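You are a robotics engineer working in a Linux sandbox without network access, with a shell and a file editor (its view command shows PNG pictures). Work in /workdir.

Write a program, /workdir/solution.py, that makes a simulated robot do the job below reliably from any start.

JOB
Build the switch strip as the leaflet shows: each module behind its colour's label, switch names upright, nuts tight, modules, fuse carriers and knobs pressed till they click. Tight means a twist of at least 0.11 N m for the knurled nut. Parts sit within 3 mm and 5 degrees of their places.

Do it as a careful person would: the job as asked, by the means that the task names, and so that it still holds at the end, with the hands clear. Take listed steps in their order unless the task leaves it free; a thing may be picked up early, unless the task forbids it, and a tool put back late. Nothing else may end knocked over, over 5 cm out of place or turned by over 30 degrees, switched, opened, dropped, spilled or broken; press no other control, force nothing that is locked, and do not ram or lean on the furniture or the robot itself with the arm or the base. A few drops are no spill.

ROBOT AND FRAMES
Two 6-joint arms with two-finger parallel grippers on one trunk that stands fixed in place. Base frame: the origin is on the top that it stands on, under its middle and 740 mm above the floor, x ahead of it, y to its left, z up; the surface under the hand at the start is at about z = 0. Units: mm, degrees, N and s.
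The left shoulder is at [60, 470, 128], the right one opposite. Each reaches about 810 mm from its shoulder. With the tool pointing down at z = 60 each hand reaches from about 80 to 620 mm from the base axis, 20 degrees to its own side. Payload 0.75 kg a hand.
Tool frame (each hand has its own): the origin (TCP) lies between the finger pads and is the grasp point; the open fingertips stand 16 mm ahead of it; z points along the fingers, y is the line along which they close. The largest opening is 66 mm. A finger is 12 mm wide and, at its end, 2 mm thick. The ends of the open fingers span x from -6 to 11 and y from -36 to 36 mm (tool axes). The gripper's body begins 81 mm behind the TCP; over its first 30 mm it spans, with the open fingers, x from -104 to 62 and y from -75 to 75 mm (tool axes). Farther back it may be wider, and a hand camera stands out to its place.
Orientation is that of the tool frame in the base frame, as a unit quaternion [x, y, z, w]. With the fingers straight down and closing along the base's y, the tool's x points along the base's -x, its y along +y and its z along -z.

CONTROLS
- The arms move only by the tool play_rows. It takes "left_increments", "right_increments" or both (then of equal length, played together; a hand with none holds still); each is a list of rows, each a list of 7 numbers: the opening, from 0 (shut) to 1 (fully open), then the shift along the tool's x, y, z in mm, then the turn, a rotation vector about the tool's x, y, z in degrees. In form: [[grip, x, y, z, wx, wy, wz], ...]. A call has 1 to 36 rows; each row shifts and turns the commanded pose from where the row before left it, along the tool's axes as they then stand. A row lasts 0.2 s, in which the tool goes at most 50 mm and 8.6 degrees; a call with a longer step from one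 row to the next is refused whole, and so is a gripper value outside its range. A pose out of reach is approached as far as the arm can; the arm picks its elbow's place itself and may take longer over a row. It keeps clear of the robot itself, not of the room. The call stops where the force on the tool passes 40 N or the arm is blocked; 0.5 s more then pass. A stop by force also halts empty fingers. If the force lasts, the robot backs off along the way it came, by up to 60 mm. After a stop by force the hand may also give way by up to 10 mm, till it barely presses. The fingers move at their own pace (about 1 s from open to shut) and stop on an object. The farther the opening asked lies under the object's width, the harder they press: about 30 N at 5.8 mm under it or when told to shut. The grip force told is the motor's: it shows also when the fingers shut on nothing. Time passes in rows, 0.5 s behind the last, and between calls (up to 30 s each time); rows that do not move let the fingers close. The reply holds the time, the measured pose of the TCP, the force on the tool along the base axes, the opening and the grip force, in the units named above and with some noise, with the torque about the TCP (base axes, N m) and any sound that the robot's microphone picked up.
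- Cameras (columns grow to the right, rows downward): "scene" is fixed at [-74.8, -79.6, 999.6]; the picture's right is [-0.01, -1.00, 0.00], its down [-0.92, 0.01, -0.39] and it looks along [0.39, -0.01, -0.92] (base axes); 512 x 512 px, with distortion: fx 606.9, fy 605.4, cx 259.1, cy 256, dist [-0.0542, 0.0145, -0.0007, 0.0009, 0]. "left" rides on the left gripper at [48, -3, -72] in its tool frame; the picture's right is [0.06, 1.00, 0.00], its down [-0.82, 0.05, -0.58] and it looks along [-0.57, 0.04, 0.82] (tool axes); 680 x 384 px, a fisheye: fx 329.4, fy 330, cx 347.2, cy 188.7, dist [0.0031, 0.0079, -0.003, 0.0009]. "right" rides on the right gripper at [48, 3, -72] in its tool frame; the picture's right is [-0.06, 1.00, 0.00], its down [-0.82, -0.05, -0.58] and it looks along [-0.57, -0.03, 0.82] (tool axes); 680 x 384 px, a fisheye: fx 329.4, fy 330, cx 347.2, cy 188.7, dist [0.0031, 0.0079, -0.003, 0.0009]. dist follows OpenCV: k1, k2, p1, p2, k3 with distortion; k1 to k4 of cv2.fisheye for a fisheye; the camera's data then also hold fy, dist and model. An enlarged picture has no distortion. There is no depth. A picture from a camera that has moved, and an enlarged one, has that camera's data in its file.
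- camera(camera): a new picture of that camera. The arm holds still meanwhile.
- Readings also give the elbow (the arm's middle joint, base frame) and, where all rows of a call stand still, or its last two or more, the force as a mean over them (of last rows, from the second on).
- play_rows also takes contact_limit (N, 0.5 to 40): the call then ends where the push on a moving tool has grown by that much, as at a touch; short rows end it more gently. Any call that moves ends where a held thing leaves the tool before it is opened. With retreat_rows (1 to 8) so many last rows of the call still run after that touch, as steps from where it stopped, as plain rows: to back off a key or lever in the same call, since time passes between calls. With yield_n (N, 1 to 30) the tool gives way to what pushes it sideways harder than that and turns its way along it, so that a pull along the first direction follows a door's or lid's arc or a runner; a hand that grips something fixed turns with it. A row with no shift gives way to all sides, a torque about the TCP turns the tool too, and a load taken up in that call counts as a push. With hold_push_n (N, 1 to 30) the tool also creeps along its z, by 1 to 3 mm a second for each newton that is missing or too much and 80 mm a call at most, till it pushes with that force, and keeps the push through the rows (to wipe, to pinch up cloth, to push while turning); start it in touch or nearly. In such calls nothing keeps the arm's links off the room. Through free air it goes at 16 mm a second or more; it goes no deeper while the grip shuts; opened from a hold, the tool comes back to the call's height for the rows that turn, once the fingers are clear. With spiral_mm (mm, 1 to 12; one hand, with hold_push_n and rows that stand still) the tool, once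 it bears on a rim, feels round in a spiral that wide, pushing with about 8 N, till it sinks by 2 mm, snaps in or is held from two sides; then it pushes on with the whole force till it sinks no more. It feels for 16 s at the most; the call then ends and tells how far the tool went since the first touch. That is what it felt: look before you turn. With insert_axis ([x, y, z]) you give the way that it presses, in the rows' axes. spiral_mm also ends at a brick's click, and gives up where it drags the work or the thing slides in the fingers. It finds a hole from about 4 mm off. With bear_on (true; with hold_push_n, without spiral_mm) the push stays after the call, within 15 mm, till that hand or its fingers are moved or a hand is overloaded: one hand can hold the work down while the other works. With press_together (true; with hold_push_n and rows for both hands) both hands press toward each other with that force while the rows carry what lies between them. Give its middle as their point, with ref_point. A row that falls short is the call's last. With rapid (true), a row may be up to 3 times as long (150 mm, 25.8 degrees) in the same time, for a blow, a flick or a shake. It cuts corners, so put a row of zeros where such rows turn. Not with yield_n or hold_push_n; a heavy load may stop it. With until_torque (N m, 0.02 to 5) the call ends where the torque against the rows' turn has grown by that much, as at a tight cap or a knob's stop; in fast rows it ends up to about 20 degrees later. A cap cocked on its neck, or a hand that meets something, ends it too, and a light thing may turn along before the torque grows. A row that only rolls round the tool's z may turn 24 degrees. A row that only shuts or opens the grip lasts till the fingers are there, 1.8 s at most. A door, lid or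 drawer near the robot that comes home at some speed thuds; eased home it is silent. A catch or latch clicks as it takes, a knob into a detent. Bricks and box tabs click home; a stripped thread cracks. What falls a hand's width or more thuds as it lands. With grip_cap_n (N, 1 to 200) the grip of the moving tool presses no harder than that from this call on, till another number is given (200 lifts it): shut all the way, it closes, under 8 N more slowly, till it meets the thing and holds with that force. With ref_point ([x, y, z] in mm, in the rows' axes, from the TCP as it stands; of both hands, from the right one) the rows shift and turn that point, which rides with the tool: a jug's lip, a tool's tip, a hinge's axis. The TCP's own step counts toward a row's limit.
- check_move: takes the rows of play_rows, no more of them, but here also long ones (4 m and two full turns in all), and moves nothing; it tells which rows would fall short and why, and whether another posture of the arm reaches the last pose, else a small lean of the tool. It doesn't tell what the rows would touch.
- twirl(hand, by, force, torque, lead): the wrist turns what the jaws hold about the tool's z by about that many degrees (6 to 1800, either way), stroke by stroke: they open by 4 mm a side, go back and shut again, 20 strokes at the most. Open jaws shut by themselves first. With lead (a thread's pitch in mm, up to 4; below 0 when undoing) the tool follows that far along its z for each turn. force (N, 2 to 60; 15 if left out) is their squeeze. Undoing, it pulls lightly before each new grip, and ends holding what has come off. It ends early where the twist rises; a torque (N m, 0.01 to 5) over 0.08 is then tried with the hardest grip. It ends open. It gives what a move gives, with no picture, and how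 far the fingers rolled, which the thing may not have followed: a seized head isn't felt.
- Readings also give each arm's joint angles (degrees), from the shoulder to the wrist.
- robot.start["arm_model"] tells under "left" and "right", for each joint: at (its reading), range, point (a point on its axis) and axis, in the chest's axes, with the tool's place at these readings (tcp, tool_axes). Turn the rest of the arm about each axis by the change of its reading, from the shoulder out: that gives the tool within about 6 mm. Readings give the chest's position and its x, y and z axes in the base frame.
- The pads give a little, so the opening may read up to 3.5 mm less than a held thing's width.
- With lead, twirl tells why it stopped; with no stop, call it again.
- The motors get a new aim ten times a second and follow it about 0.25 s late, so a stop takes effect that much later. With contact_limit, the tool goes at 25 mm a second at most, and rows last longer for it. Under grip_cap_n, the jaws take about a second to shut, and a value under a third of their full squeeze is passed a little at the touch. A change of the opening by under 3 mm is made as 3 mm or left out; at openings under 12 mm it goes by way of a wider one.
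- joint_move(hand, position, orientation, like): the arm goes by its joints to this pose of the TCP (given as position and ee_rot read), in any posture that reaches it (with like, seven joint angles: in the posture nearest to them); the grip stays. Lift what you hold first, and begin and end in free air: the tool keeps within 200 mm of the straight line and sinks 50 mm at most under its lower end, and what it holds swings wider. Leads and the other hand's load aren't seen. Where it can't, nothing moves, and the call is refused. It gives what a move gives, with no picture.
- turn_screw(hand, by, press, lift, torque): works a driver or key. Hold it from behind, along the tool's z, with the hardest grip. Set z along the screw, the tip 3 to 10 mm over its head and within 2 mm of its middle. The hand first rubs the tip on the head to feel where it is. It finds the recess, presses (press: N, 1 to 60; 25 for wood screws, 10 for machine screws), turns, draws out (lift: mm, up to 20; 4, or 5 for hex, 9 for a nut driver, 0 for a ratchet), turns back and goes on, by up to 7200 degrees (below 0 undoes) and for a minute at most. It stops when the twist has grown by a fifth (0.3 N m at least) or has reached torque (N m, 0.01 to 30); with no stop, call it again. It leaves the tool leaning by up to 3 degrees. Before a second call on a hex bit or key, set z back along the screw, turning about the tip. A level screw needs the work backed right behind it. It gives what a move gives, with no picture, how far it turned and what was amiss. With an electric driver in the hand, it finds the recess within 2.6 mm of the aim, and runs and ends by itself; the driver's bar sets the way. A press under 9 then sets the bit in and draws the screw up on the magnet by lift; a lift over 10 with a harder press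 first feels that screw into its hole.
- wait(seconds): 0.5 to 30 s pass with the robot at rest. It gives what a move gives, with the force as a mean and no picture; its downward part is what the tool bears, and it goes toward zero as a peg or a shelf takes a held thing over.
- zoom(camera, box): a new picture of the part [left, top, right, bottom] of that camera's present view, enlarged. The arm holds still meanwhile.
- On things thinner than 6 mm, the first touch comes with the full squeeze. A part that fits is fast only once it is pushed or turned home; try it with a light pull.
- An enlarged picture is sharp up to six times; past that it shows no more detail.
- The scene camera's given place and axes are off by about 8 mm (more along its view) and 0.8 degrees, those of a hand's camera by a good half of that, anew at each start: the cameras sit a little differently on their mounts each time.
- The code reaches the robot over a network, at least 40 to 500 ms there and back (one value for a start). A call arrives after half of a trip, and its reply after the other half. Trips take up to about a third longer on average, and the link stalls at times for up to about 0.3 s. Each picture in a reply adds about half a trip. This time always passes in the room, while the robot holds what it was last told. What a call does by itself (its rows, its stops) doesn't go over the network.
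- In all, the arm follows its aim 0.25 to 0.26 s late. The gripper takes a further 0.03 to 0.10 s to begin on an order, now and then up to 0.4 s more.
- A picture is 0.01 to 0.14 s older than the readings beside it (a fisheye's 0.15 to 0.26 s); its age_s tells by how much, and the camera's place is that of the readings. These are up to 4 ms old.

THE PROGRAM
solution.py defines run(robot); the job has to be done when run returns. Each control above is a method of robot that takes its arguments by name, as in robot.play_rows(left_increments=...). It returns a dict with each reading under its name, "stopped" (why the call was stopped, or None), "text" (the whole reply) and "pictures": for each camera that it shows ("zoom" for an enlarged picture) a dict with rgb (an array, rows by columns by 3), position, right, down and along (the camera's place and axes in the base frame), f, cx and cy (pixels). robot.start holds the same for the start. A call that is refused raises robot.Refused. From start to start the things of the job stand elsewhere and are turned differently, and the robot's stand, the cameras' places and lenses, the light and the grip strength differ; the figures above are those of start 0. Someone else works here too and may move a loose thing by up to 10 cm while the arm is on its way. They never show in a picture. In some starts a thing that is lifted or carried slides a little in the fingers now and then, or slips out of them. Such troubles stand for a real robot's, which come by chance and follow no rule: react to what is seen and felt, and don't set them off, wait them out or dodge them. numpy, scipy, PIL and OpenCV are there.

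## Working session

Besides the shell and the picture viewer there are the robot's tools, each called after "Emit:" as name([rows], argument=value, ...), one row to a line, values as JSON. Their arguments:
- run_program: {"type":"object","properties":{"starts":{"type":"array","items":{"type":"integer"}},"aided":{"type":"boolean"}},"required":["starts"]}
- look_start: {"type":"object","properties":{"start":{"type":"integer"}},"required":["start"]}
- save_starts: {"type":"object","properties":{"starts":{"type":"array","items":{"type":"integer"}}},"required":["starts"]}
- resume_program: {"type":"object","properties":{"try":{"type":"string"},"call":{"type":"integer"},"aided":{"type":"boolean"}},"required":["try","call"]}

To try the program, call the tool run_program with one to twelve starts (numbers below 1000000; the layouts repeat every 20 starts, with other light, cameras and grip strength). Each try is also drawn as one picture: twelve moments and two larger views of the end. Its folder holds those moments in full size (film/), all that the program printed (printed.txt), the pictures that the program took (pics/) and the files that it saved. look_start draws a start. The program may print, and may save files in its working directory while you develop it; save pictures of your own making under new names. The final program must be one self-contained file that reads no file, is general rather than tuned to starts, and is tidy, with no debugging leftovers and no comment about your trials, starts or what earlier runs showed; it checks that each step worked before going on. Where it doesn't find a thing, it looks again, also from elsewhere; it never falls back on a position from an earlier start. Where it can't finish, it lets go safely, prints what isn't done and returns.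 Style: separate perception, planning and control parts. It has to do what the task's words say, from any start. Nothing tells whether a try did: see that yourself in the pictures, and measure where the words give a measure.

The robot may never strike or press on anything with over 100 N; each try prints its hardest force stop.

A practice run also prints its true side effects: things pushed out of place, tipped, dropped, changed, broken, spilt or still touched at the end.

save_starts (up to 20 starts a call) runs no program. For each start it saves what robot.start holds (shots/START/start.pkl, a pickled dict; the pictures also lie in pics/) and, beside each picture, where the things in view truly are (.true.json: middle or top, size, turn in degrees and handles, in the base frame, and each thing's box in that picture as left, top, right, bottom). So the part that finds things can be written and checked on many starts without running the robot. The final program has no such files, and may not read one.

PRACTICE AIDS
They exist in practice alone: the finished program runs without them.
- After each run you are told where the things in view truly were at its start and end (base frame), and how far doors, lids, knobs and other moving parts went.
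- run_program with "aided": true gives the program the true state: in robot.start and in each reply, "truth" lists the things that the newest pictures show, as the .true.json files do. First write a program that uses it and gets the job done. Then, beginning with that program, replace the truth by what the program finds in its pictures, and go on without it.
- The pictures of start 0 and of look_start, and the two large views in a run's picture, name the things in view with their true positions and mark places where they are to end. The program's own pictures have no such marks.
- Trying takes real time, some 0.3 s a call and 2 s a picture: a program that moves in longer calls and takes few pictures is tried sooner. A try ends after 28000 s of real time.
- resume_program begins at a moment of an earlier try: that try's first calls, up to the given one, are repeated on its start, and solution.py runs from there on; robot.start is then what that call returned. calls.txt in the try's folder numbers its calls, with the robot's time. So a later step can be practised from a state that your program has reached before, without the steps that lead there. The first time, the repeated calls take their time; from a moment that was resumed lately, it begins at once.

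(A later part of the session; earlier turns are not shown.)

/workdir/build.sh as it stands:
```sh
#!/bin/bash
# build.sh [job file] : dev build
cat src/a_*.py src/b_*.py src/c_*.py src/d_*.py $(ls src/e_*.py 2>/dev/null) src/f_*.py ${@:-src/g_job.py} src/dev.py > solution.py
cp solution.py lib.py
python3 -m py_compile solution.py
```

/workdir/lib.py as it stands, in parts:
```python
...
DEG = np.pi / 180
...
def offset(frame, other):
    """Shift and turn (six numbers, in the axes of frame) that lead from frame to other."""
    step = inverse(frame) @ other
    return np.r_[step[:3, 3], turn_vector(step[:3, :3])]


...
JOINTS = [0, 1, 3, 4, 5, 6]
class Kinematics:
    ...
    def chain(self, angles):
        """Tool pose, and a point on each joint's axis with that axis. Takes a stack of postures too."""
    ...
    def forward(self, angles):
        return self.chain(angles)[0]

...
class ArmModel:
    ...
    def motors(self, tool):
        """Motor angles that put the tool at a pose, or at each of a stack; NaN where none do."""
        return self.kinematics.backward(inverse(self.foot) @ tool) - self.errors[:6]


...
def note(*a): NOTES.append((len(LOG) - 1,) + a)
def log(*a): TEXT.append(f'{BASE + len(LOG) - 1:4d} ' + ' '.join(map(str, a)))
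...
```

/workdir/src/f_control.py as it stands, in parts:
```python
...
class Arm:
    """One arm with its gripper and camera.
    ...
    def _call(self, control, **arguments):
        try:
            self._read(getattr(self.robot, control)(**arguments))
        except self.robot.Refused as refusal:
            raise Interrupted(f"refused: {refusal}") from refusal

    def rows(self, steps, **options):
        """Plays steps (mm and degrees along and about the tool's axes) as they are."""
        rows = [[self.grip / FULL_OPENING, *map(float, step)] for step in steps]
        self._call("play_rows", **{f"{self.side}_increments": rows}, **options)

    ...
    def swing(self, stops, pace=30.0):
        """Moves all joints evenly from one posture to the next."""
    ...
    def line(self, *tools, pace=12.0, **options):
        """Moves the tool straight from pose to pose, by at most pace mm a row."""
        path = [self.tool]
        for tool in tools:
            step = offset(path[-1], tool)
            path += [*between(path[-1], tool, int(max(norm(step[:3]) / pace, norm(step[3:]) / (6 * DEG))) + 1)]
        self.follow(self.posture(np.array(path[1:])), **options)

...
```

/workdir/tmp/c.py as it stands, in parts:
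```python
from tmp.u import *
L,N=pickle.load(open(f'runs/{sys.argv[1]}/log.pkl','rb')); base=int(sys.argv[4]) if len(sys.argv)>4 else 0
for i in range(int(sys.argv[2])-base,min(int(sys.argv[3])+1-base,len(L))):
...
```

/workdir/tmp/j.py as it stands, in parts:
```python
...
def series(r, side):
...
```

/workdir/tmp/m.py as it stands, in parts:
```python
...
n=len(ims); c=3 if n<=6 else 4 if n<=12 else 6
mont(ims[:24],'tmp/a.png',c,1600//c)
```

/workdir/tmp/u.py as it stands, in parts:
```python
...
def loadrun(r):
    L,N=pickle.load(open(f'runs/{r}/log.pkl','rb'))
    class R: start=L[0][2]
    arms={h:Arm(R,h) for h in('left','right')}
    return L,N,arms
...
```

```bash
cd /workdir && cat > tmp/j2.py <<'EOF'
from tmp.j import *
def torques(K,m,rep,side):
    tool,points,axes=K.chain(m); F=np.array(rep[side+'_ft_force']); T=np.array(rep[side+'_ft_torque'])
    return (np.cross(axes,tool[:3,3]-points)@F)/1000+axes@T
if __name__=='__main__':
  side=sys.argv[2]
  K,out=series(sys.argv[1],side); prev=None
  for i,path,m,rep in out:
    if prev is not None: print(i,len(path),'q',(m/DEG).round(0)[1:3],'dq',((m-prev)/DEG).round(1),'e',(path[-1]-m)/DEG,'tau',torques(K,m,rep,side))
    prev=m
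EOF
python3 -m tmp.j2 019_start20 right | cut -c1-200; python3 -m tmp.j2 019_start20 left | cut -c1-200; python3 - <<'EOF'
import pickle
L,N=pickle.load(open('/workdir/runs/019_start20/log.pkl','rb'))
print(L[64][2]['text'])
EOF
```

```text
4 10 q [ 6. 90.] dq [-12.2 -15.7  38.3   1.3 -26.  -57.1] e [-0.38 -0.85  0.46  0.05  0.14 -0.55] tau [ 0.29 -0.14 -3.04  0.18 -2.01  0.1 ]
6 11 q [10. 93.] dq [-1.1  3.8  3.2  0.6 -6.6 45.6] e [-0.22  0.55  0.47 -0.07 -0.42  0.61] tau [ 0.3  -1.24 -0.87 -0.01  0.07 -0.15]
8 18 q [13. 92.] dq [ -0.    2.8  -1.5  -0.3  -2.1 -91.2] e [-0.21  0.75 -0.76 -0.12  0.23 -0.3 ] tau [0.4  0.13 2.44 0.31 1.78 0.16]
10 17 q [27. 69.] dq [ 10.9  14.5 -23.  -16.5  24.4 -68.6] e [ 0.35  0.34 -0.19 -0.03 -0.06 -0.26] tau [-0.78  0.55  1.52 -0.    1.01  0.13]
12 36 q [ 8. 99.] dq [-13.  -19.5  29.8  15.7 -24.4 206.5] e [-0.29 -0.51  0.3  -0.06  0.07  0.62] tau [ 0.4  -0.12 -2.96  0.06 -1.91 -0.09]
13 5 q [  6. 101.] dq [-1.2 -1.6  2.5  1.6 -2.  18. ] e [-0.23 -0.58  0.36 -0.35  0.04  0.35] tau [ 0.6   0.16 -2.61  0.19 -1.76 -0.14]
15 24 q [-13. 124.] dq [  -4.   -19.2   23.2   11.   -27.2 -140.2] e [-0.21 -0.08  0.05  0.07  0.08 -0.6 ] tau [-0.17  0.18 -2.31  0.33 -1.3   0.17]
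17 14 q [ -5. 119.] dq [ 31.2   8.2  -5.8 -38.9  15.1 109.1] e [ 0.46  0.74 -0.87  0.11  0.45  0.46] tau [-0.93  0.5   2.37  0.09  1.29 -0.07]
19 13 q [ 9. 73.] dq [-47.   13.5 -45.6  28.1  38.1 -58.4] e [ 0.22  0.49 -0.58 -0.43  0.    0.01] tau [0.3  0.88 2.88 0.04 1.69 0.13]
21 8 q [-12.  98.] dq [ 10.  -21.   24.5  -0.8  -4.3   9.3] e [ 0.87 -0.12 -0.02 -0.6   0.18  0.95] tau [-0.19 -0.14 -2.51 -0.08 -1.41 -0.13]
23 8 q [-30. 112.] dq [ 19.2 -17.1  14.1  -0.4   2.9  19.3] e [ 0.44  0.77 -0.4   0.2   0.62  0.62] tau [-0.3  -0.09 -1.74 -0.36 -1.1  -0.1 ]
25 8 q [-37. 116.] dq [35.7 -7.2  4.6  0.1  3.3 35.7] e [-1.07  0.42 -0.27  1.12  0.83 -0.7 ] tau [-0.29 -0.24 -1.86 -0.48 -0.96 -0.1 ]
27 17 q [-22. 109.] dq [-90.9  14.8  -7.4  -1.3  -3.7 -87.3] e [ 0.33  1.02 -1.68 -1.13  0.55  0.31] tau [0.23 0.48 2.32 0.32 1.21 0.12]
52 16 q [26. 79.] dq [ 20.4  47.6 -29.4   2.6  -4.5   1.7] e [ 0.37  0.48 -0.1  -0.83  0.1   0.62] tau [-0.05 -0.39  1.13 -0.12  1.18 -0.14]
54 20 q [ 11. 106.] dq [  1.9 -14.9  26.6  -1.5 -29.2 -61.8] e [ 0.4   0.76  0.08 -0.8   0.13  0.31] tau [-0.1  -1.44 -1.25  0.09 -0.11  0.1 ]
56 1 q [ 11. 106.] dq [-0.   0.2  0.  -0.2  0.1  0. ] e [ 0.41  0.6   0.04 -0.6   0.03  0.31] tau [-0.35 -0.83  0.32 -0.05  0.51  0.05]
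57 8 q [ 14. 107.] dq [-0.3  3.6  1.4  1.3 -5.2 -0.4] e [-0.16  0.41  0.14 -0.86  0.4   0.31] tau [ 0.27 -1.25 -0.93  0.16 -0.02  0.09]
58 4 q [ 15. 108.] dq [ 0.1  0.2  0.3 -0.3 -0.2 -0.1] e [ 0.47  0.41  0.26 -1.04  0.01  0.37] tau [-0.65 -1.43 -1.38 -0.02 -0.19  0.18]
59 1 q [ 15. 108.] dq [ 0.1  0.   0.  -0.2 -0.   0. ] e [ 0.38  0.39  0.25 -0.83  0.01  0.37] tau [-0.4  -2.42 -2.34 -0.1  -0.37  0.05]
60 3 q [ 13. 106.] dq [ 0.  -1.6 -1.6  0.1  3.5  0. ] e [ 0.4  -0.95 -0.58 -0.88  0.18  0.33] tau [-0.42  2.1   1.52 -0.11  0.01  0.1 ]
61 28 q [40. 55.] dq [ 38.7  27.3 -51.1  -1.5  23.7  28.8] e [ 0.19 -0.25  0.52  0.24 -0.45  0.18] tau [-0.11  2.09  4.42 -0.14  3.06 -0.03]
63 5 q [40. 59.] dq [-0.4  0.   4.1  1.3 -4.3 -0.5] e [-0.39 -0.88  0.61  0.49  0.34 -0.36] tau [ 0.24 -0.85 -3.02  0.14 -2.35  0.08]
64 5 q [40. 59.] dq [-0.1 -0.1 -0.6  0.2  0.8  0.1] e [-0.3  -1.62  0.25  0.29 -0.15  0.23] tau [ 0.29  1.39 -0.55 -0.03 -1.14 -0.13]
65 3 q [40. 58.] dq [-0.  -0.1 -0.3 -0.   0.2  0.1] e [-0.28 -1.56  0.37  0.3  -0.34  0.13] tau [ 0.18  1.78 -0.31 -0.08 -1.19 -0.13]
28 26 q [32. 53.] dq [-68.1  54.6 -56.    4.9  -6.7 -20.1] e [ 0.15  0.25 -0.64 -0.29  0.06  0.23] tau [0.58 1.18 3.78 0.09 3.06 0.06]
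30 11 q [38. 49.] dq [  8.1   5.8  -3.5 -12.6   0.4 -39.5] e [ 0.39  0.02  0.07 -0.45 -0.41 -0.16] tau [-0.78  2.05  4.48  0.12  3.51  0.12]
32 17 q [40. 48.] dq [ 0.6  1.6 -0.9 -0.4 -0.9 90.5] e [ 0.38 -0.15  0.49 -0.25 -0.6   0.6 ] tau [-0.83  0.71  2.03 -0.26  1.78 -0.11]
34 21 q [40. 45.] dq [-12.9   0.6  -3.4  27.4   6.6  96.4] e [-0.25  0.07 -0.4  -0.07  0.05  0.47] tau [ 0.67  0.61  0.84 -0.    0.65 -0.09]
36 36 q [46. 36.] dq [  10.6    5.4   -9.1  -18.4    7.8 -213.4] e [ 0.35 -0.52  1.14 -0.25 -0.92 -0.56] tau [-0.23  2.4   4.3   0.03  3.65  0.07]
37 9 q [47. 34.] dq [  2.1   1.   -1.7  -3.7   1.5 -43.2] e [ 0.33 -0.59  1.29 -0.23 -1.07 -0.14] tau [-0.32  1.41  2.86  0.    2.68  0.09]
39 24 q [17. 87.] dq [ -3.4 -30.1  53.4   1.  -48.4 126.4] e [-0.36 -1.05  0.66 -0.19 -0.53  0.36] tau [ 0.52 -0.11 -3.41 -0.03 -2.27 -0.14]
41 14 q [34. 60.] dq [-16.7  17.9 -27.7  24.   29.8 -79.4] e [-0.4   0.16 -0.49  0.   -0.05 -0.42] tau [ 1.41  1.44  3.76 -0.2   2.69  0.1 ]
43 14 q [28. 43.] dq [ 38.8  -6.  -16.7 -25.7  27.6  41.4] e [-0.13 -0.95 -0.55  0.16  0.15  0.1 ] tau [-0.11  2.38  1.35  0.05 -0.17 -0.11]
45 8 q [ 7. 75.] dq [-12.  -21.3  31.4   1.  -10.5 -11.7] e [-0.62 -0.58  0.21  0.29  0.07 -0.41] tau [ 0.6  -0.26 -2.98  0.17 -2.03  0.1 ]
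47 8 q [-5. 90.] dq [-16.7 -12.4  15.1   0.2  -2.7 -16.5] e [ 0.01 -0.16  0.05 -0.28  0.14  0.07] tau [ 0.11 -0.09 -2.45 -0.05 -1.47  0.1 ]
49 7 q [-10.  95.] dq [-20.5  -4.4   5.2   0.   -0.6 -20.8] e [ 0.2  -0.38 -0.03 -0.64  0.42  0.44] tau [ 0.38 -0.25 -1.82  0.2  -1.02  0.11]
51 19 q [-22. 108.] dq [ 89.5 -12.1  13.4   2.5  -3.5  89.5] e [-0.49  0.12 -0.53  1.    0.16 -0.31] tau [-0.35 -0.31 -2.12 -0.43 -0.93 -0.07]
87 24 q [30. 77.] dq [-52.4  51.9 -31.6  -2.5 -16.9  64.2] e [ 0.15 -0.4   0.54  0.06 -0.49  0.14] tau [ 0.06  0.78  3.24  0.06  2.1  -0.01]
89 1 q [30. 77.] dq [ 0.  -0.  -0.  -0.2 -0.   0.1] e [ 0.14 -0.39  0.54  0.26 -0.49  0.04] tau [-0.1   0.62  2.66  0.07  1.89 -0.07]
90 7 q [30. 81.] dq [ 0.8  0.1  4.6 -0.3 -5.8 -0.4] e [ 0.38  0.05  0.77 -0.08 -0.21 -0.15] tau [ 0.21 -1.54 -1.34  0.15 -0.23  0.06]
91 6 q [31. 81.] dq [-0.5  0.7 -0.1 -0.2 -0.5  0.1] e [-0.15  0.16 -0.19 -0.04 -0.2   0.65] tau [ 0.58  0.55  3.21  0.23  2.27 -0.09]
92 1 q [31. 81.] dq [-0.   0.1 -0.2 -0.   0.1  0.2] e [-0.12  0.05  0.06 -0.03 -0.34  0.45] tau [ 0.24  0.47  2.91  0.1   1.9  -0.04]
93 3 q [30. 79.] dq [ 0.  -0.9 -1.6 -0.1  3.1  0. ] e [-0.17 -1.4  -0.27  0.05 -0.07  0.44] tau [ 0.17  1.94  1.01  0.15 -0.22 -0.06]
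94 21 q [21. 93.] dq [-24.   -9.   14.1   1.5  -5.9  10.4] e [ 0.11  0.19  0.03 -0.54 -0.17  0.4 ] tau [0.3  0.15 1.48 0.24 1.05 0.02]
96 6 q [24. 92.] dq [ 0.9  2.7 -1.7 -2.  -0.3  0.9] e [ 0.31  0.05  0.64 -0.46 -0.33  0.28] tau [ 0.08 -1.15 -0.9  -0.02 -0.02 -0.08]
97 6 q [24. 92.] dq [-0.2  0.4  0.5  0.4 -0.8 -0.4] e [-0.51 -0.01  1.1  -0.29 -0.53 -0.05] tau [ 0.25 -1.18 -1.14  0.02 -0.18  0.01]
98 3 q [24. 92.] dq [-0.2 -0.   0.1  0.4 -0.1 -0.2] e [-0.57  0.03  1.31 -0.69 -0.44  0.15] tau [ 0.83 -3.23 -3.5   0.21 -1.07  0.06]
99 3 q [24. 92.] dq [-0.1  0.   0.1  0.1 -0.1 -0.2] e [-0.76  0.03  1.51 -0.77 -0.32  0.35] tau [ 1.18 -4.31 -4.7   0.39 -1.52  0.07]
100 3 q [24. 93.] dq [-0.2 -0.3  0.4  0.  -0.1  0. ] e [-0.82 -0.77  1.37 -0.78 -0.22  0.34] tau [ 0.93 -1.92 -4.06  0.28 -2.24 -0.08]
101 3 q [24. 93.] dq [-0.  0. -0. -0. -0.  0.] e [-0.87  0.47  0.44 -0.77 -0.23  0.34] tau [ 1.06 -2.23 -0.54  0.45  0.64 -0.05]
102 3 q [24. 93.] dq [-0. -0.  0. -0.  0.  0.] e [-0.9   0.68  0.39 -0.77 -0.24  0.34] tau [ 1.02 -2.39  0.62  0.47  1.49 -0.03]
103 3 q [24. 93.] dq [-0.  0. -0. -0. -0.  0.] e [-0.92  0.88  0.34 -0.77 -0.23  0.34] tau [ 0.92 -3.69 -0.45  0.44  1.35  0.01]
104 1 q [25. 93.] dq [-0.8  0.9  0.  -0.1  0.2  0. ] e [-0.14 -0.05  0.33 -0.67 -0.42  0.34] tau [0.12 0.46 2.25 0.27 1.46 0.09]
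105 5 q [23. 90.] dq [ 0.  -2.2 -2.8  0.   6.3  0. ] e [-0.09 -1.2  -0.03 -0.64 -0.14  0.31] tau [ 0.    2.38  1.39  0.13 -0.22 -0.  ]
106 18 q [  5. 109.] dq [ -5.4 -17.2  19.4  13.5 -19.7  61.8] e [-0.17 -1.02  0.56 -0.64 -0.23  0.75] tau [ 0.17 -0.1  -2.76  0.1  -1.63 -0.13]
108 36 q [-22. 108.] dq [  82.4  -27.3   -1.3  -11.2   40.1 -136. ] e [ 0.17 -0.27 -0.4   0.75  0.23 -0.57] tau [-0.27  0.29 -1.05 -0.1  -0.95  0.07]
109 2 q [-22. 108.] dq [ 0.1 -0.  -0.  -0.1  0.  -0.2] e [ 0.05 -0.23 -0.4   0.84  0.2  -0.37] tau [-0.3   0.53 -1.09 -0.1  -1.16  0.12]
clock: 175.1
left_position: [300.7, 481.6, 247.5]
left_ee_rot: [-0.025, 1.0, -0.006, -0.005]
left_ft_force: [6.0, -1.5, 3.8]
left_mean force: [6.04, -1.13, 3.81]
left_ft_torque: [-0.08, 0.08, 0.07]
left_opening: 65.9
left_gripper_force: 0.1
left_joint angles: [-3.4, -21.9, 0.0, 108.3, 0.7, 94.2, -0.5]
left_elbow: [4.1, 467.1, 428.8]
right_position: [345.1, -7.0, 72.6]
right_ee_rot: [-0.701, 0.712, 0.02, 0.016]
right_ft_force: [3.1, 5.6, -3.0]
right_mean force: [2.47, 4.76, -3.88]
right_ft_torque: [-0.13, 0.0, 0.13]
right_opening: 39.0
right_gripper_force: 24.7
right_joint angles: [57.7, 40.3, 0.0, 58.6, 1.9, 78.9, -31.8]
right_elbow: [188.0, -267.9, 317.9]
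right joints allow a turn about the tool's z of: [200.0, -140.0]
chest position: [0.2, 0.1, 127.7]
chest axes: [[1.0, 0.0, 0.0], [0.0, 1.0, 0.0], [0.0, 0.0, 1.0]]
```

```bash
cd /workdir && cat > e7.py <<'EOF'
def run(robot):
    arm = Arm(robot, "right"); left = Arm(robot, "left")
    left.swing([np.array([3, -22, 108, 0, 94, 0]) * DEG])
    K = arm.kinematics
    def go(cmd, new, rest=2, n=1):
        poses = K.forward(np.vstack([np.linspace(cmd, new, n + 1)] + [new] * rest))
        arm.rows([offset(a, b) / U for a, b in zip(poses, poses[1:])])
        return new
    for p, q in enumerate(([20, 5, 105, 0, 70, 0], [55, 32, 58, 0, 90, 0], [70, 45, 36, 0, 99, 0])):
        arm.swing([np.array(q) * DEG])
        cmd = arm.motors + arm.lead
        for j in (0, 1, 2, 4):
            for d in [1] * 6 + [-1] * 12 + [1] * 12 + [-1] * 6:
                cmd = go(cmd, cmd + np.eye(6)[j] * d * (0.25 if j in (1, 2) else 0.15) * DEG)
                note('id', p, j, cmd.copy(), arm.motors.copy(), np.array(arm.reply['right_mean force']))
        arm.lead = cmd - arm.motors
EOF
./build.sh e7.py
```

```text
(no output)
```

Emit:
run_program(starts=[20])

```text
start 20: the program ran to its end; ended at 594 s after 436 calls; force stops 0; side effects: none; picture: runs/020_start20/film.png
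truly, at the start (base frame, mm): brass fascia middle [446.0, -132.0, 7.0], turned -89.0 degrees; red switch module middle [432.0, -339.0, 20.0], turned -100.0 degrees; yellow switch module middle [363.0, 101.0, 20.0], turned -115.0 degrees; blue switch module middle [139.0, 102.0, 20.0], turned -93.0 degrees; green switch module middle [254.0, 78.0, 20.0], turned -85.0 degrees; white pilot lamp middle [327.0, -411.0, 12.0], turned 113.0 degrees; orange fuse holder middle [284.0, 201.0, 12.0], turned 50.0 degrees; brown fuse holder middle [206.0, -229.0, 12.0], turned -44.0 degrees; black dimmer module middle [138.0, -285.0, 30.0], turned -119.0 degrees; teal dimmer module middle [415.0, 177.0, 12.0], turned -7.0 degrees; orange fuse carrier middle [311.0, -299.0, 14.0], turned -55.0 degrees; brown fuse carrier middle [298.0, -228.0, 14.0], turned -125.0 degrees; knurled nut middle [287.0, -6.0, 5.0], turned -113.0 degrees; knurled nut middle [293.0, -75.0, 5.0], turned -108.0 degrees; dimmer knob middle [292.0, -156.0, 9.0], turned -111.0 degrees; dimmer knob middle [231.0, 2.0, 9.0], turned -82.0 degrees
truly, at the end (base frame, mm): brass fascia middle [446.0, -132.0, 7.0], turned -89.0 degrees; red switch module middle [432.0, -339.0, 20.0], turned -100.0 degrees; yellow switch module middle [363.0, 101.0, 20.0], turned -115.0 degrees; blue switch module middle [139.0, 102.0, 20.0], turned -93.0 degrees; green switch module middle [254.0, 78.0, 20.0], turned -85.0 degrees; white pilot lamp middle [327.0, -411.0, 12.0], turned 113.0 degrees; orange fuse holder middle [284.0, 201.0, 12.0], turned 50.0 degrees; brown fuse holder middle [206.0, -229.0, 12.0], turned -44.0 degrees; black dimmer module middle [138.0, -285.0, 30.0], turned -119.0 degrees; teal dimmer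 module middle [415.0, 177.0, 12.0], turned -7.0 degrees; orange fuse carrier middle [311.0, -299.0, 14.0], turned -55.0 degrees; brown fuse carrier middle [298.0, -228.0, 14.0], turned -125.0 degrees; knurled nut middle [287.0, -6.0, 5.0], turned -113.0 degrees; knurled nut middle [293.0, -75.0, 5.0], turned -108.0 degrees; dimmer knob middle [292.0, -156.0, 9.0], turned -111.0 degrees; dimmer knob middle [231.0, 2.0, 9.0], turned -82.0 degrees
cpu 1
```

```bash
cd /workdir && cat > tmp/j3.py <<'EOF'
from tmp.u import *
import matplotlib; matplotlib.use('Agg'); import matplotlib.pyplot as plt
L,N=pickle.load(open(f'runs/{sys.argv[1]}/log.pkl','rb'))
N=[n for n in N if n[1]=='id']
fig,ax=plt.subplots(3,4,figsize=(18,11))
for p in range(3):
    for c,j in enumerate((0,1,2,4)):
        d=[n for n in N if n[2]==p and n[3]==j]; cmd=np.array([n[4] for n in d])/DEG; q=np.array([n[5] for n in d])/DEG
        a=ax[p,c]; a.plot(cmd[:,j]-cmd[-1,j],'k-',lw=.5)
        for k in range(6): a.plot(q[:,k]-cmd[-1,k],'.-',label=str(k),lw=1 if k==j else .4)
        a.set_title(f'posture {p} joint {j}'); a.grid()
ax[0,0].legend(); plt.tight_layout(); plt.savefig('tmp/a.png',dpi=85)
EOF
python3 -m tmp.j3 020_start20
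```

```text
Traceback (most recent call last):
  File "/workdir/tmp/j3.py", line 2, in <module>
    import matplotlib; matplotlib.use('Agg'); import matplotlib.pyplot as plt
    ^^^^^^^^^^^^^^^^^
ModuleNotFoundError: No module named 'matplotlib'
```

```bash
cd /workdir && cat > tmp/plot.py <<'EOF'
import numpy as np, cv2
COL=[(200,0,0),(0,0,220),(0,160,0),(160,160,0),(200,0,200),(0,160,220),(0,0,0)]
def plot(series,w=400,h=300,title='',step=None,dots=True,lines=True):
    im=np.full((h,w,3),255,np.uint8)
    S=[(np.arange(len(s)),np.array(s)) if not isinstance(s,tuple) else (np.array(s[0]),np.array(s[1])) for s in series]
    xs=np.concatenate([s[0] for s in S]); ys=np.concatenate([s[1] for s in S])
    x0,x1,y0,y1=xs.min(),xs.max()+1e-9,ys.min(),ys.max()+1e-9
    fx=lambda x:(35+(x-x0)/(x1-x0)*(w-45)); fy=lambda y:(h-20-(y-y0)/(y1-y0)*(h-40))
    def ticks(a,b):
        s=10**np.floor(np.log10((b-a)/4)); s*= 1 if (b-a)/s<10 else 2 if (b-a)/s<20 else 5
        return np.arange(np.ceil(a/s),b/s)*s
    for y in ticks(y0,y1):
        cv2.line(im,(35,int(fy(y))),(w,int(fy(y))),(225,225,225) if abs(y)>1e-9 else (150,150,150)); cv2.putText(im,'%g'%round(y,3),(0,int(fy(y))+4),0,.38,(0,0,0))
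    for x in ticks(x0,x1):
        cv2.line(im,(int(fx(x)),20),(int(fx(x)),h-20),(225,225,225)); cv2.putText(im,'%g'%round(x,3),(int(fx(x))-8,h-5),0,.38,(0,0,0))
    for k,(x,y) in enumerate(S):
        P=(np.c_[fx(x),fy(y)]*16).astype(np.int32)
        if lines: cv2.polylines(im,[P],False,COL[k%7],1,cv2.LINE_AA,4)
        if dots:
            for p in P: cv2.circle(im,tuple(map(int,p)),24,COL[k%7],-1,cv2.LINE_AA,4)
    cv2.putText(im,title,(40,14),0,.45,(0,0,0)); return im
def grid(ims,c,f='tmp/a.png'):
    ims=ims+[np.full_like(ims[0],255)]*(-len(ims)%c)
    cv2.imwrite(f,np.vstack([np.hstack(ims[i:i+c]) for i in range(0,len(ims),c)]))
EOF
cat > tmp/j3.py <<'EOF'
from tmp.u import *
from tmp.plot import *
L,N=pickle.load(open(f'runs/{sys.argv[1]}/log.pkl','rb'))
N=[n for n in N if n[1]=='id']; ims=[]
for p in range(3):
    for c,j in enumerate((0,1,2,4)):
        d=[n for n in N if n[2]==p and n[3]==j]; cmd=np.array([n[4] for n in d])/DEG; q=np.array([n[5] for n in d])/DEG
        ims.append(plot([q[:,k]-cmd[-1,k] for k in range(6)]+[cmd[:,j]-cmd[-1,j]],title=f'posture {p} joint {j}'))
grid(ims,4)
EOF
python3 -m tmp.j3 020_start20
```

```text
(no output)
```

View /workdir/tmp/a.png

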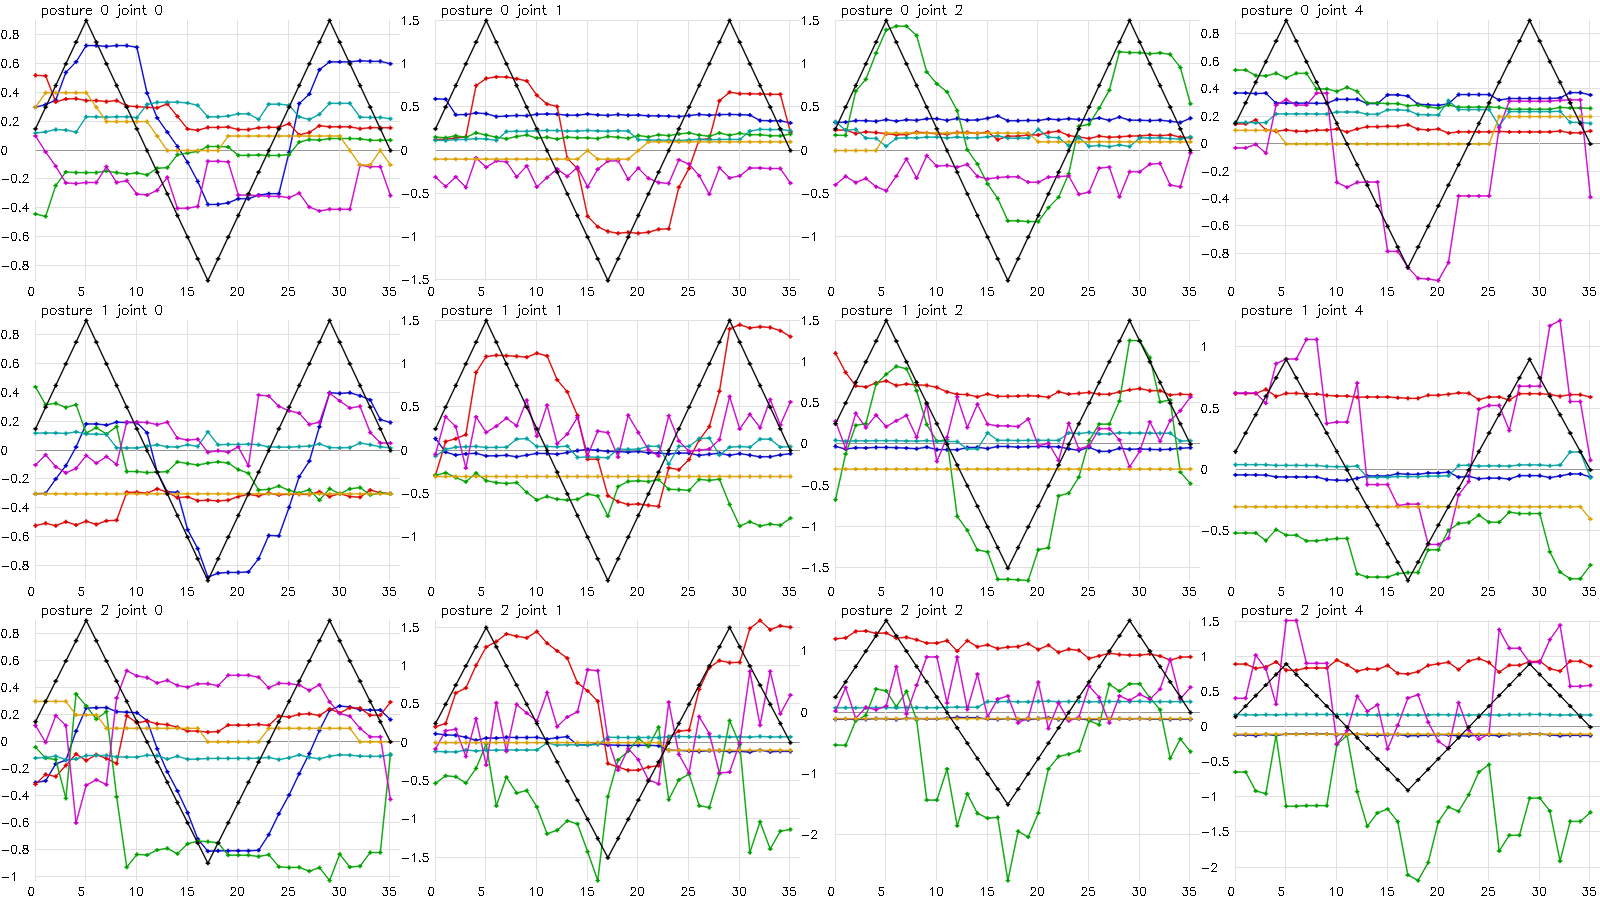

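```bash
cd /workdir && cat > e7.py <<'EOF'
def run(robot):
    arm = Arm(robot, "right"); left = Arm(robot, "left")
    left.swing([np.array([3, -22, 108, 0, 94, 0]) * DEG])
    K = arm.kinematics
    def go(cmd, new, rolls):
        poses = K.forward(np.vstack([cmd] + [new + np.eye(6)[5] * r * DEG for r in rolls]))
        arm.rows([offset(a, b) / U for a, b in zip(poses, poses[1:])])
        return new
    for p, (q, rolls) in enumerate((([55, 32, 58, 0, 90, 0], (1.5, -1.5, 1.5, -1.5, 0, 0, 0)), ([70, 45, 36, 0, 99, 0], (1.5, -1.5, 1.5, -1.5, 0, 0, 0)), ([70, 45, 36, 0, 99, 0], (4, 0, 0, 0)))):
        arm.swing([np.array(q) * DEG])
        cmd = arm.motors + arm.lead
        for j in (0, 1, 2, 4):
            for d in [1] * 6 + [-1] * 12 + [1] * 6:
                cmd = go(cmd, cmd + np.eye(6)[j] * d * (0.25 if j in (1, 2) else 0.15) * DEG, rolls)
                note('id', p, j, cmd.copy(), arm.motors.copy(), np.array(arm.reply['right_mean force']))
        arm.lead = cmd - arm.motors
EOF
./build.sh e7.py
```

```text
(no output)
```

Emit:
run_program(starts=[20])

```text
start 20: the program ran to its end; ended at 571 s after 292 calls; force stops 0; side effects: none; picture: runs/021_start20/film.png
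truly, at the start (base frame, mm): brass fascia middle [446.0, -132.0, 7.0], turned -89.0 degrees; red switch module middle [432.0, -339.0, 20.0], turned -100.0 degrees; yellow switch module middle [363.0, 101.0, 20.0], turned -115.0 degrees; blue switch module middle [139.0, 102.0, 20.0], turned -93.0 degrees; green switch module middle [254.0, 78.0, 20.0], turned -85.0 degrees; white pilot lamp middle [327.0, -411.0, 12.0], turned 113.0 degrees; orange fuse holder middle [284.0, 201.0, 12.0], turned 50.0 degrees; brown fuse holder middle [206.0, -229.0, 12.0], turned -44.0 degrees; black dimmer module middle [138.0, -285.0, 30.0], turned -119.0 degrees; teal dimmer module middle [415.0, 177.0, 12.0], turned -7.0 degrees; orange fuse carrier middle [311.0, -299.0, 14.0], turned -55.0 degrees; brown fuse carrier middle [298.0, -228.0, 14.0], turned -125.0 degrees; knurled nut middle [287.0, -6.0, 5.0], turned -113.0 degrees; knurled nut middle [293.0, -75.0, 5.0], turned -108.0 degrees; dimmer knob middle [292.0, -156.0, 9.0], turned -111.0 degrees; dimmer knob middle [231.0, 2.0, 9.0], turned -82.0 degrees
truly, at the end (base frame, mm): brass fascia middle [446.0, -132.0, 7.0], turned -89.0 degrees; red switch module middle [432.0, -339.0, 20.0], turned -100.0 degrees; yellow switch module middle [363.0, 101.0, 20.0], turned -115.0 degrees; blue switch module middle [139.0, 102.0, 20.0], turned -93.0 degrees; green switch module middle [254.0, 78.0, 20.0], turned -85.0 degrees; white pilot lamp middle [327.0, -411.0, 12.0], turned 113.0 degrees; orange fuse holder middle [284.0, 201.0, 12.0], turned 50.0 degrees; brown fuse holder middle [206.0, -229.0, 12.0], turned -44.0 degrees; black dimmer module middle [138.0, -285.0, 30.0], turned -119.0 degrees; teal dimmer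 module middle [415.0, 177.0, 12.0], turned -7.0 degrees; orange fuse carrier middle [311.0, -299.0, 14.0], turned -55.0 degrees; brown fuse carrier middle [298.0, -228.0, 14.0], turned -125.0 degrees; knurled nut middle [287.0, -6.0, 5.0], turned -113.0 degrees; knurled nut middle [293.0, -75.0, 5.0], turned -108.0 degrees; dimmer knob middle [292.0, -156.0, 9.0], turned -111.0 degrees; dimmer knob middle [231.0, 2.0, 9.0], turned -82.0 degrees
cpu 1
```

```bash
cd /workdir && python3 -m tmp.j3 $(ls runs | tail -1)
```

```text
(no output)
```

View /workdir/tmp/a.png

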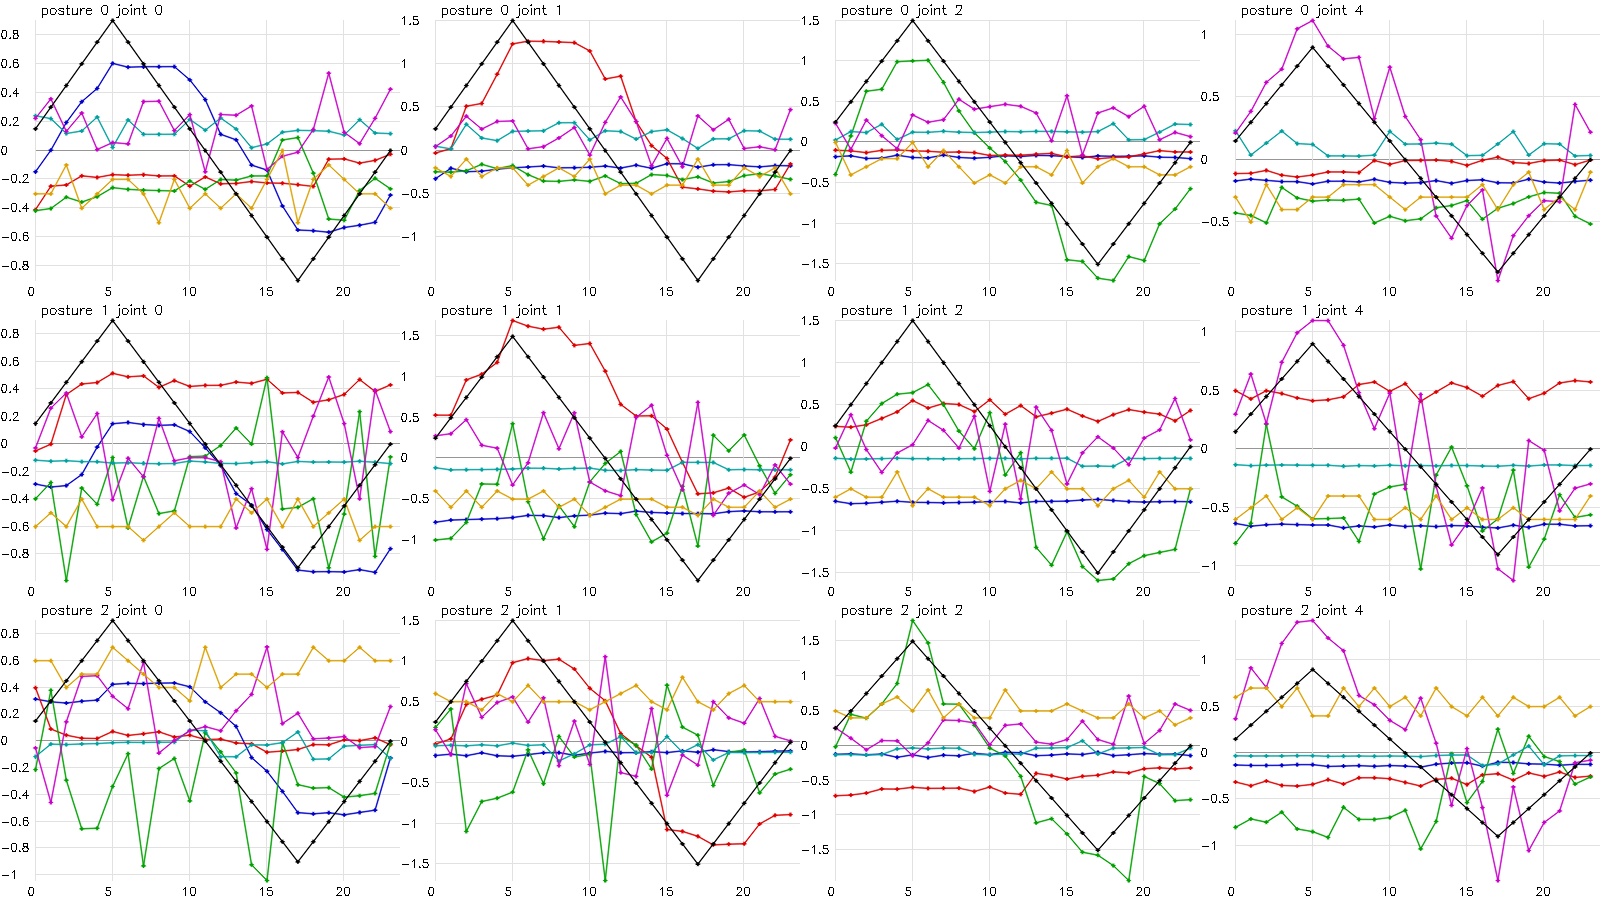

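```bash
cd /workdir && cat > tmp/j4.py <<'EOF'
from tmp.u import *
from tmp.plot import *
np.set_printoptions(precision=2, suppress=True, linewidth=200)
ims=[]
for run in sys.argv[1:]:
  L,N,arms=loadrun(run); K=arms['right'].kinematics
  N=[n for n in N if n[1]=='id']
  for p in range(3):
    d=[n for n in N if n[2]==p]; cmd=np.array([n[4] for n in d]); q=np.array([n[5] for n in d]); F=np.array([n[6] for n in d])
    tool,points,axes=K.chain(q)
    tau=np.einsum('njk,nk->nj',np.cross(axes,tool[:,None,:3,3]-points),F)/1000
    ts,te,tw=tau[:,1]-tau[:,4],tau[:,2]-tau[:,4],tau[:,0]
    e=(cmd-q)/DEG
    print(run,p,'slopes',[round(np.polyfit(e[:,j],t,1)[0],2) for j,t in ((0,tw),(1,ts),(2,te))],[round(np.corrcoef(e[:,j],t)[0,1],2) for j,t in ((0,tw),(1,ts),(2,te))])
    ims.append(plot([(e[:,0],tw),(e[:,1],ts),(e[:,2],te)],lines=False,title=f'{run} {p}'))
    true=q.copy(); true[:,0]-=tw/1.6*DEG; true[:,1]-=ts/1.9*DEG; true[:,2]-=te/1.9*DEG
    err=np.array([offset(a,b) for a,b in zip(K.forward(cmd),K.forward(true))])/U
    print('   cart sd',err.std(0),'joint sd',((true-cmd)/DEG).std(0))
    ims.append(plot([err[:,0],err[:,2],err[:,4]*3],title='x,z,pitch*3'))
grid(ims,4)
EOF
python3 -m tmp.j4 020_start20 021_start20
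```

```text
020_start20 0 slopes [np.float64(-0.69), np.float64(-2.31), np.float64(-2.36)] [np.float64(-0.73), np.float64(-0.92), np.float64(-0.8)]
   cart sd [1.01 0.78 1.02 0.06 0.22 0.21] joint sd [0.13 0.17 0.24 0.07 0.16 0.12]
020_start20 1 slopes [np.float64(-0.9), np.float64(-2.19), np.float64(-0.76)] [np.float64(-0.79), np.float64(-0.95), np.float64(-0.36)]
   cart sd [0.69 1.06 1.87 0.06 0.27 0.12] joint sd [0.12 0.22 0.34 0.06 0.23 0.01]
020_start20 2 slopes [np.float64(-0.75), np.float64(-1.99), np.float64(0.08)] [np.float64(-0.71), np.float64(-0.84), np.float64(0.09)]
   cart sd [0.68 1.44 2.49 0.12 0.4  0.2 ] joint sd [0.14 0.35 0.55 0.12 0.38 0.1 ]
021_start20 0 slopes [np.float64(-0.77), np.float64(-2.59), np.float64(-1.44)] [np.float64(-0.77), np.float64(-0.92), np.float64(-0.31)]
   cart sd [0.65 0.96 1.5  0.07 0.22 0.15] joint sd [0.11 0.23 0.3  0.07 0.2  0.12]
021_start20 1 slopes [np.float64(-0.76), np.float64(-2.73), np.float64(-0.06)] [np.float64(-0.83), np.float64(-0.74), np.float64(-0.05)]
   cart sd [0.4  1.18 2.11 0.02 0.36 0.15] joint sd [0.12 0.36 0.41 0.02 0.34 0.1 ]
021_start20 2 slopes [np.float64(-0.88), np.float64(-2.78), np.float64(-0.14)] [np.float64(-0.8), np.float64(-0.8), np.float64(-0.13)]
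   cart sd [0.47 0.91 2.17 0.06 0.34 0.15] joint sd [0.1  0.37 0.42 0.06 0.32 0.11]
```

View /workdir/tmp/a.png

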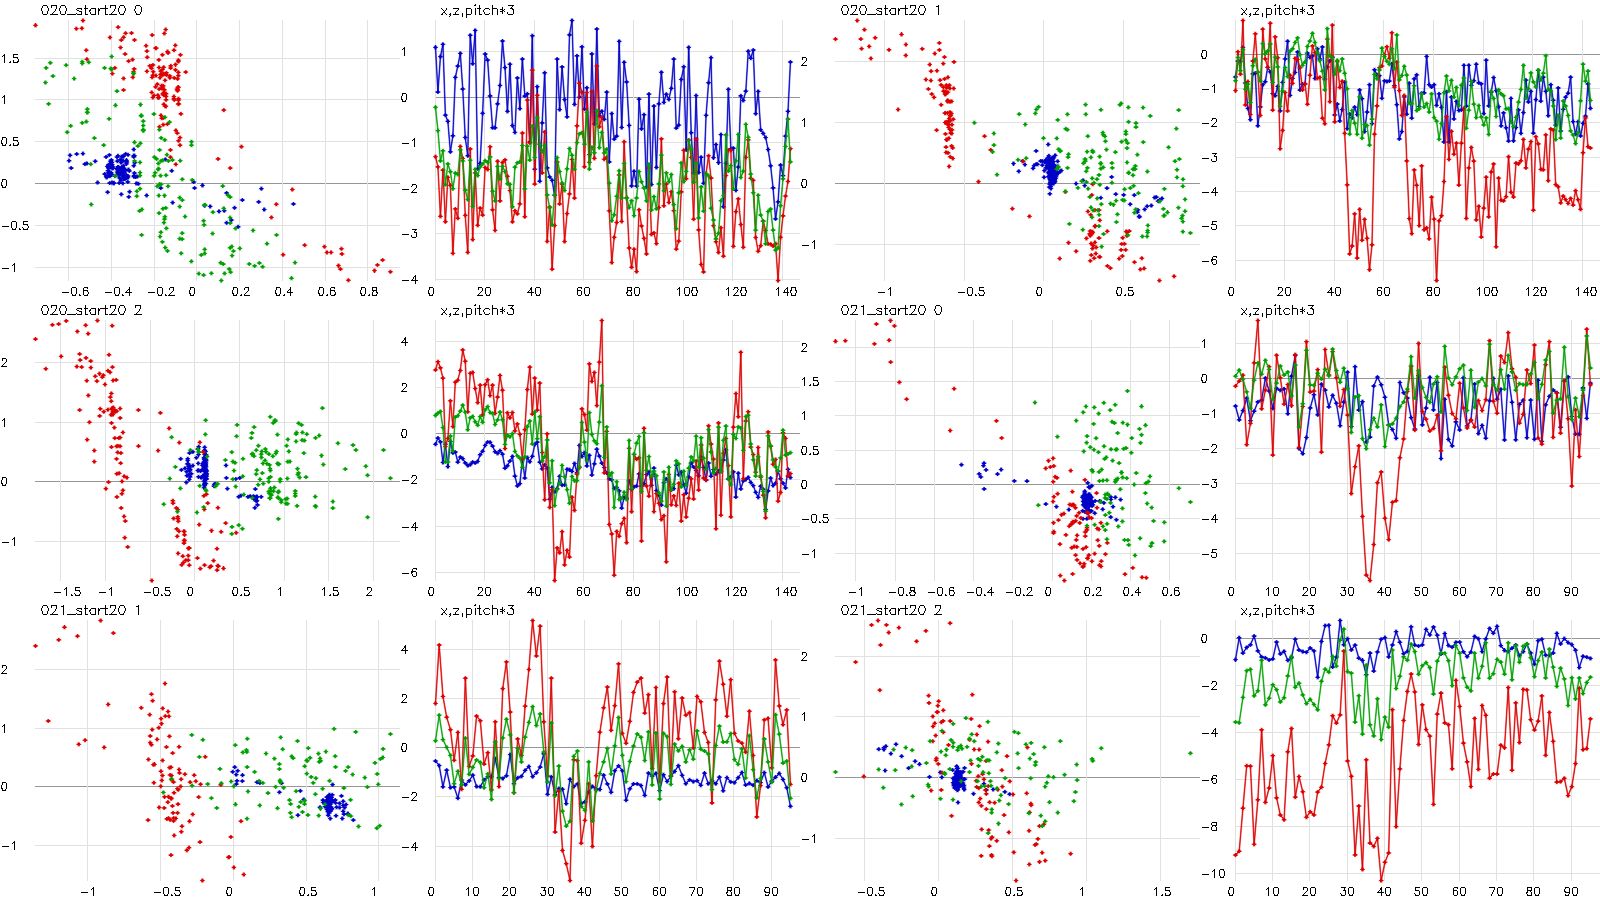

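```bash
cd /workdir && cat > e7.py <<'EOF'
def run(robot):
    arm = Arm(robot, "right"); left = Arm(robot, "left")
    left.swing([np.array([3, -22, 108, 0, 94, 0]) * DEG])
    K = arm.kinematics
    def go(new):
        t = K.forward(new); like = np.zeros(7); like[JOINTS] = new * K.signs / DEG
        arm._call('joint_move', hand='right', position=t[:3, 3].tolist(), orientation=Rotation.from_matrix(t[:3, :3]).as_quat().tolist(), like=like.tolist())
        return new
    for p, q in enumerate(([20, 5, 105, 0, 70, 0], [55, 32, 58, 0, 90, 0], [70, 45, 36, 0, 99, 0])):
        cmd = go(np.array(q) * DEG)
        print(arm.reply['clock'], [l for l in arm.reply['text'].split('\n') if not l.startswith(('left', 'right', 'chest', 'clock'))])
        for j in (0, 1, 2, 4):
            for d in [1] * 6 + [-1] * 12 + [1] * 6:
                cmd = go(cmd + np.eye(6)[j] * d * (0.25 if j in (1, 2) else 0.15) * DEG)
                note('id', p, j, cmd.copy(), arm.motors.copy(), arm.force)
EOF
./build.sh e7.py
```

```text
(no output)
```

Emit:
run_program(starts=[20])

```text
start 20: the program ran to its end; ended at 281 s after 292 calls; force stops 0; side effects: none; picture: runs/022_start20/film.png
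truly, at the start (base frame, mm): brass fascia middle [446.0, -132.0, 7.0], turned -89.0 degrees; red switch module middle [432.0, -339.0, 20.0], turned -100.0 degrees; yellow switch module middle [363.0, 101.0, 20.0], turned -115.0 degrees; blue switch module middle [139.0, 102.0, 20.0], turned -93.0 degrees; green switch module middle [254.0, 78.0, 20.0], turned -85.0 degrees; white pilot lamp middle [327.0, -411.0, 12.0], turned 113.0 degrees; orange fuse holder middle [284.0, 201.0, 12.0], turned 50.0 degrees; brown fuse holder middle [206.0, -229.0, 12.0], turned -44.0 degrees; black dimmer module middle [138.0, -285.0, 30.0], turned -119.0 degrees; teal dimmer module middle [415.0, 177.0, 12.0], turned -7.0 degrees; orange fuse carrier middle [311.0, -299.0, 14.0], turned -55.0 degrees; brown fuse carrier middle [298.0, -228.0, 14.0], turned -125.0 degrees; knurled nut middle [287.0, -6.0, 5.0], turned -113.0 degrees; knurled nut middle [293.0, -75.0, 5.0], turned -108.0 degrees; dimmer knob middle [292.0, -156.0, 9.0], turned -111.0 degrees; dimmer knob middle [231.0, 2.0, 9.0], turned -82.0 degrees
truly, at the end (base frame, mm): brass fascia middle [446.0, -132.0, 7.0], turned -89.0 degrees; red switch module middle [432.0, -339.0, 20.0], turned -100.0 degrees; yellow switch module middle [363.0, 101.0, 20.0], turned -115.0 degrees; blue switch module middle [139.0, 102.0, 20.0], turned -93.0 degrees; green switch module middle [254.0, 78.0, 20.0], turned -85.0 degrees; white pilot lamp middle [327.0, -411.0, 12.0], turned 113.0 degrees; orange fuse holder middle [284.0, 201.0, 12.0], turned 50.0 degrees; brown fuse holder middle [206.0, -229.0, 12.0], turned -44.0 degrees; black dimmer module middle [138.0, -285.0, 30.0], turned -119.0 degrees; teal dimmer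 module middle [415.0, 177.0, 12.0], turned -7.0 degrees; orange fuse carrier middle [311.0, -299.0, 14.0], turned -55.0 degrees; brown fuse carrier middle [298.0, -228.0, 14.0], turned -125.0 degrees; knurled nut middle [287.0, -6.0, 5.0], turned -113.0 degrees; knurled nut middle [293.0, -75.0, 5.0], turned -108.0 degrees; dimmer knob middle [292.0, -156.0, 9.0], turned -111.0 degrees; dimmer knob middle [231.0, 2.0, 9.0], turned -82.0 degrees
5.9 []
98.3 []
190.1 []
cpu 1
```

```bash
cd /workdir; python3 -m tmp.j3 $(ls runs | tail -1)
```

```text
(no output)
```

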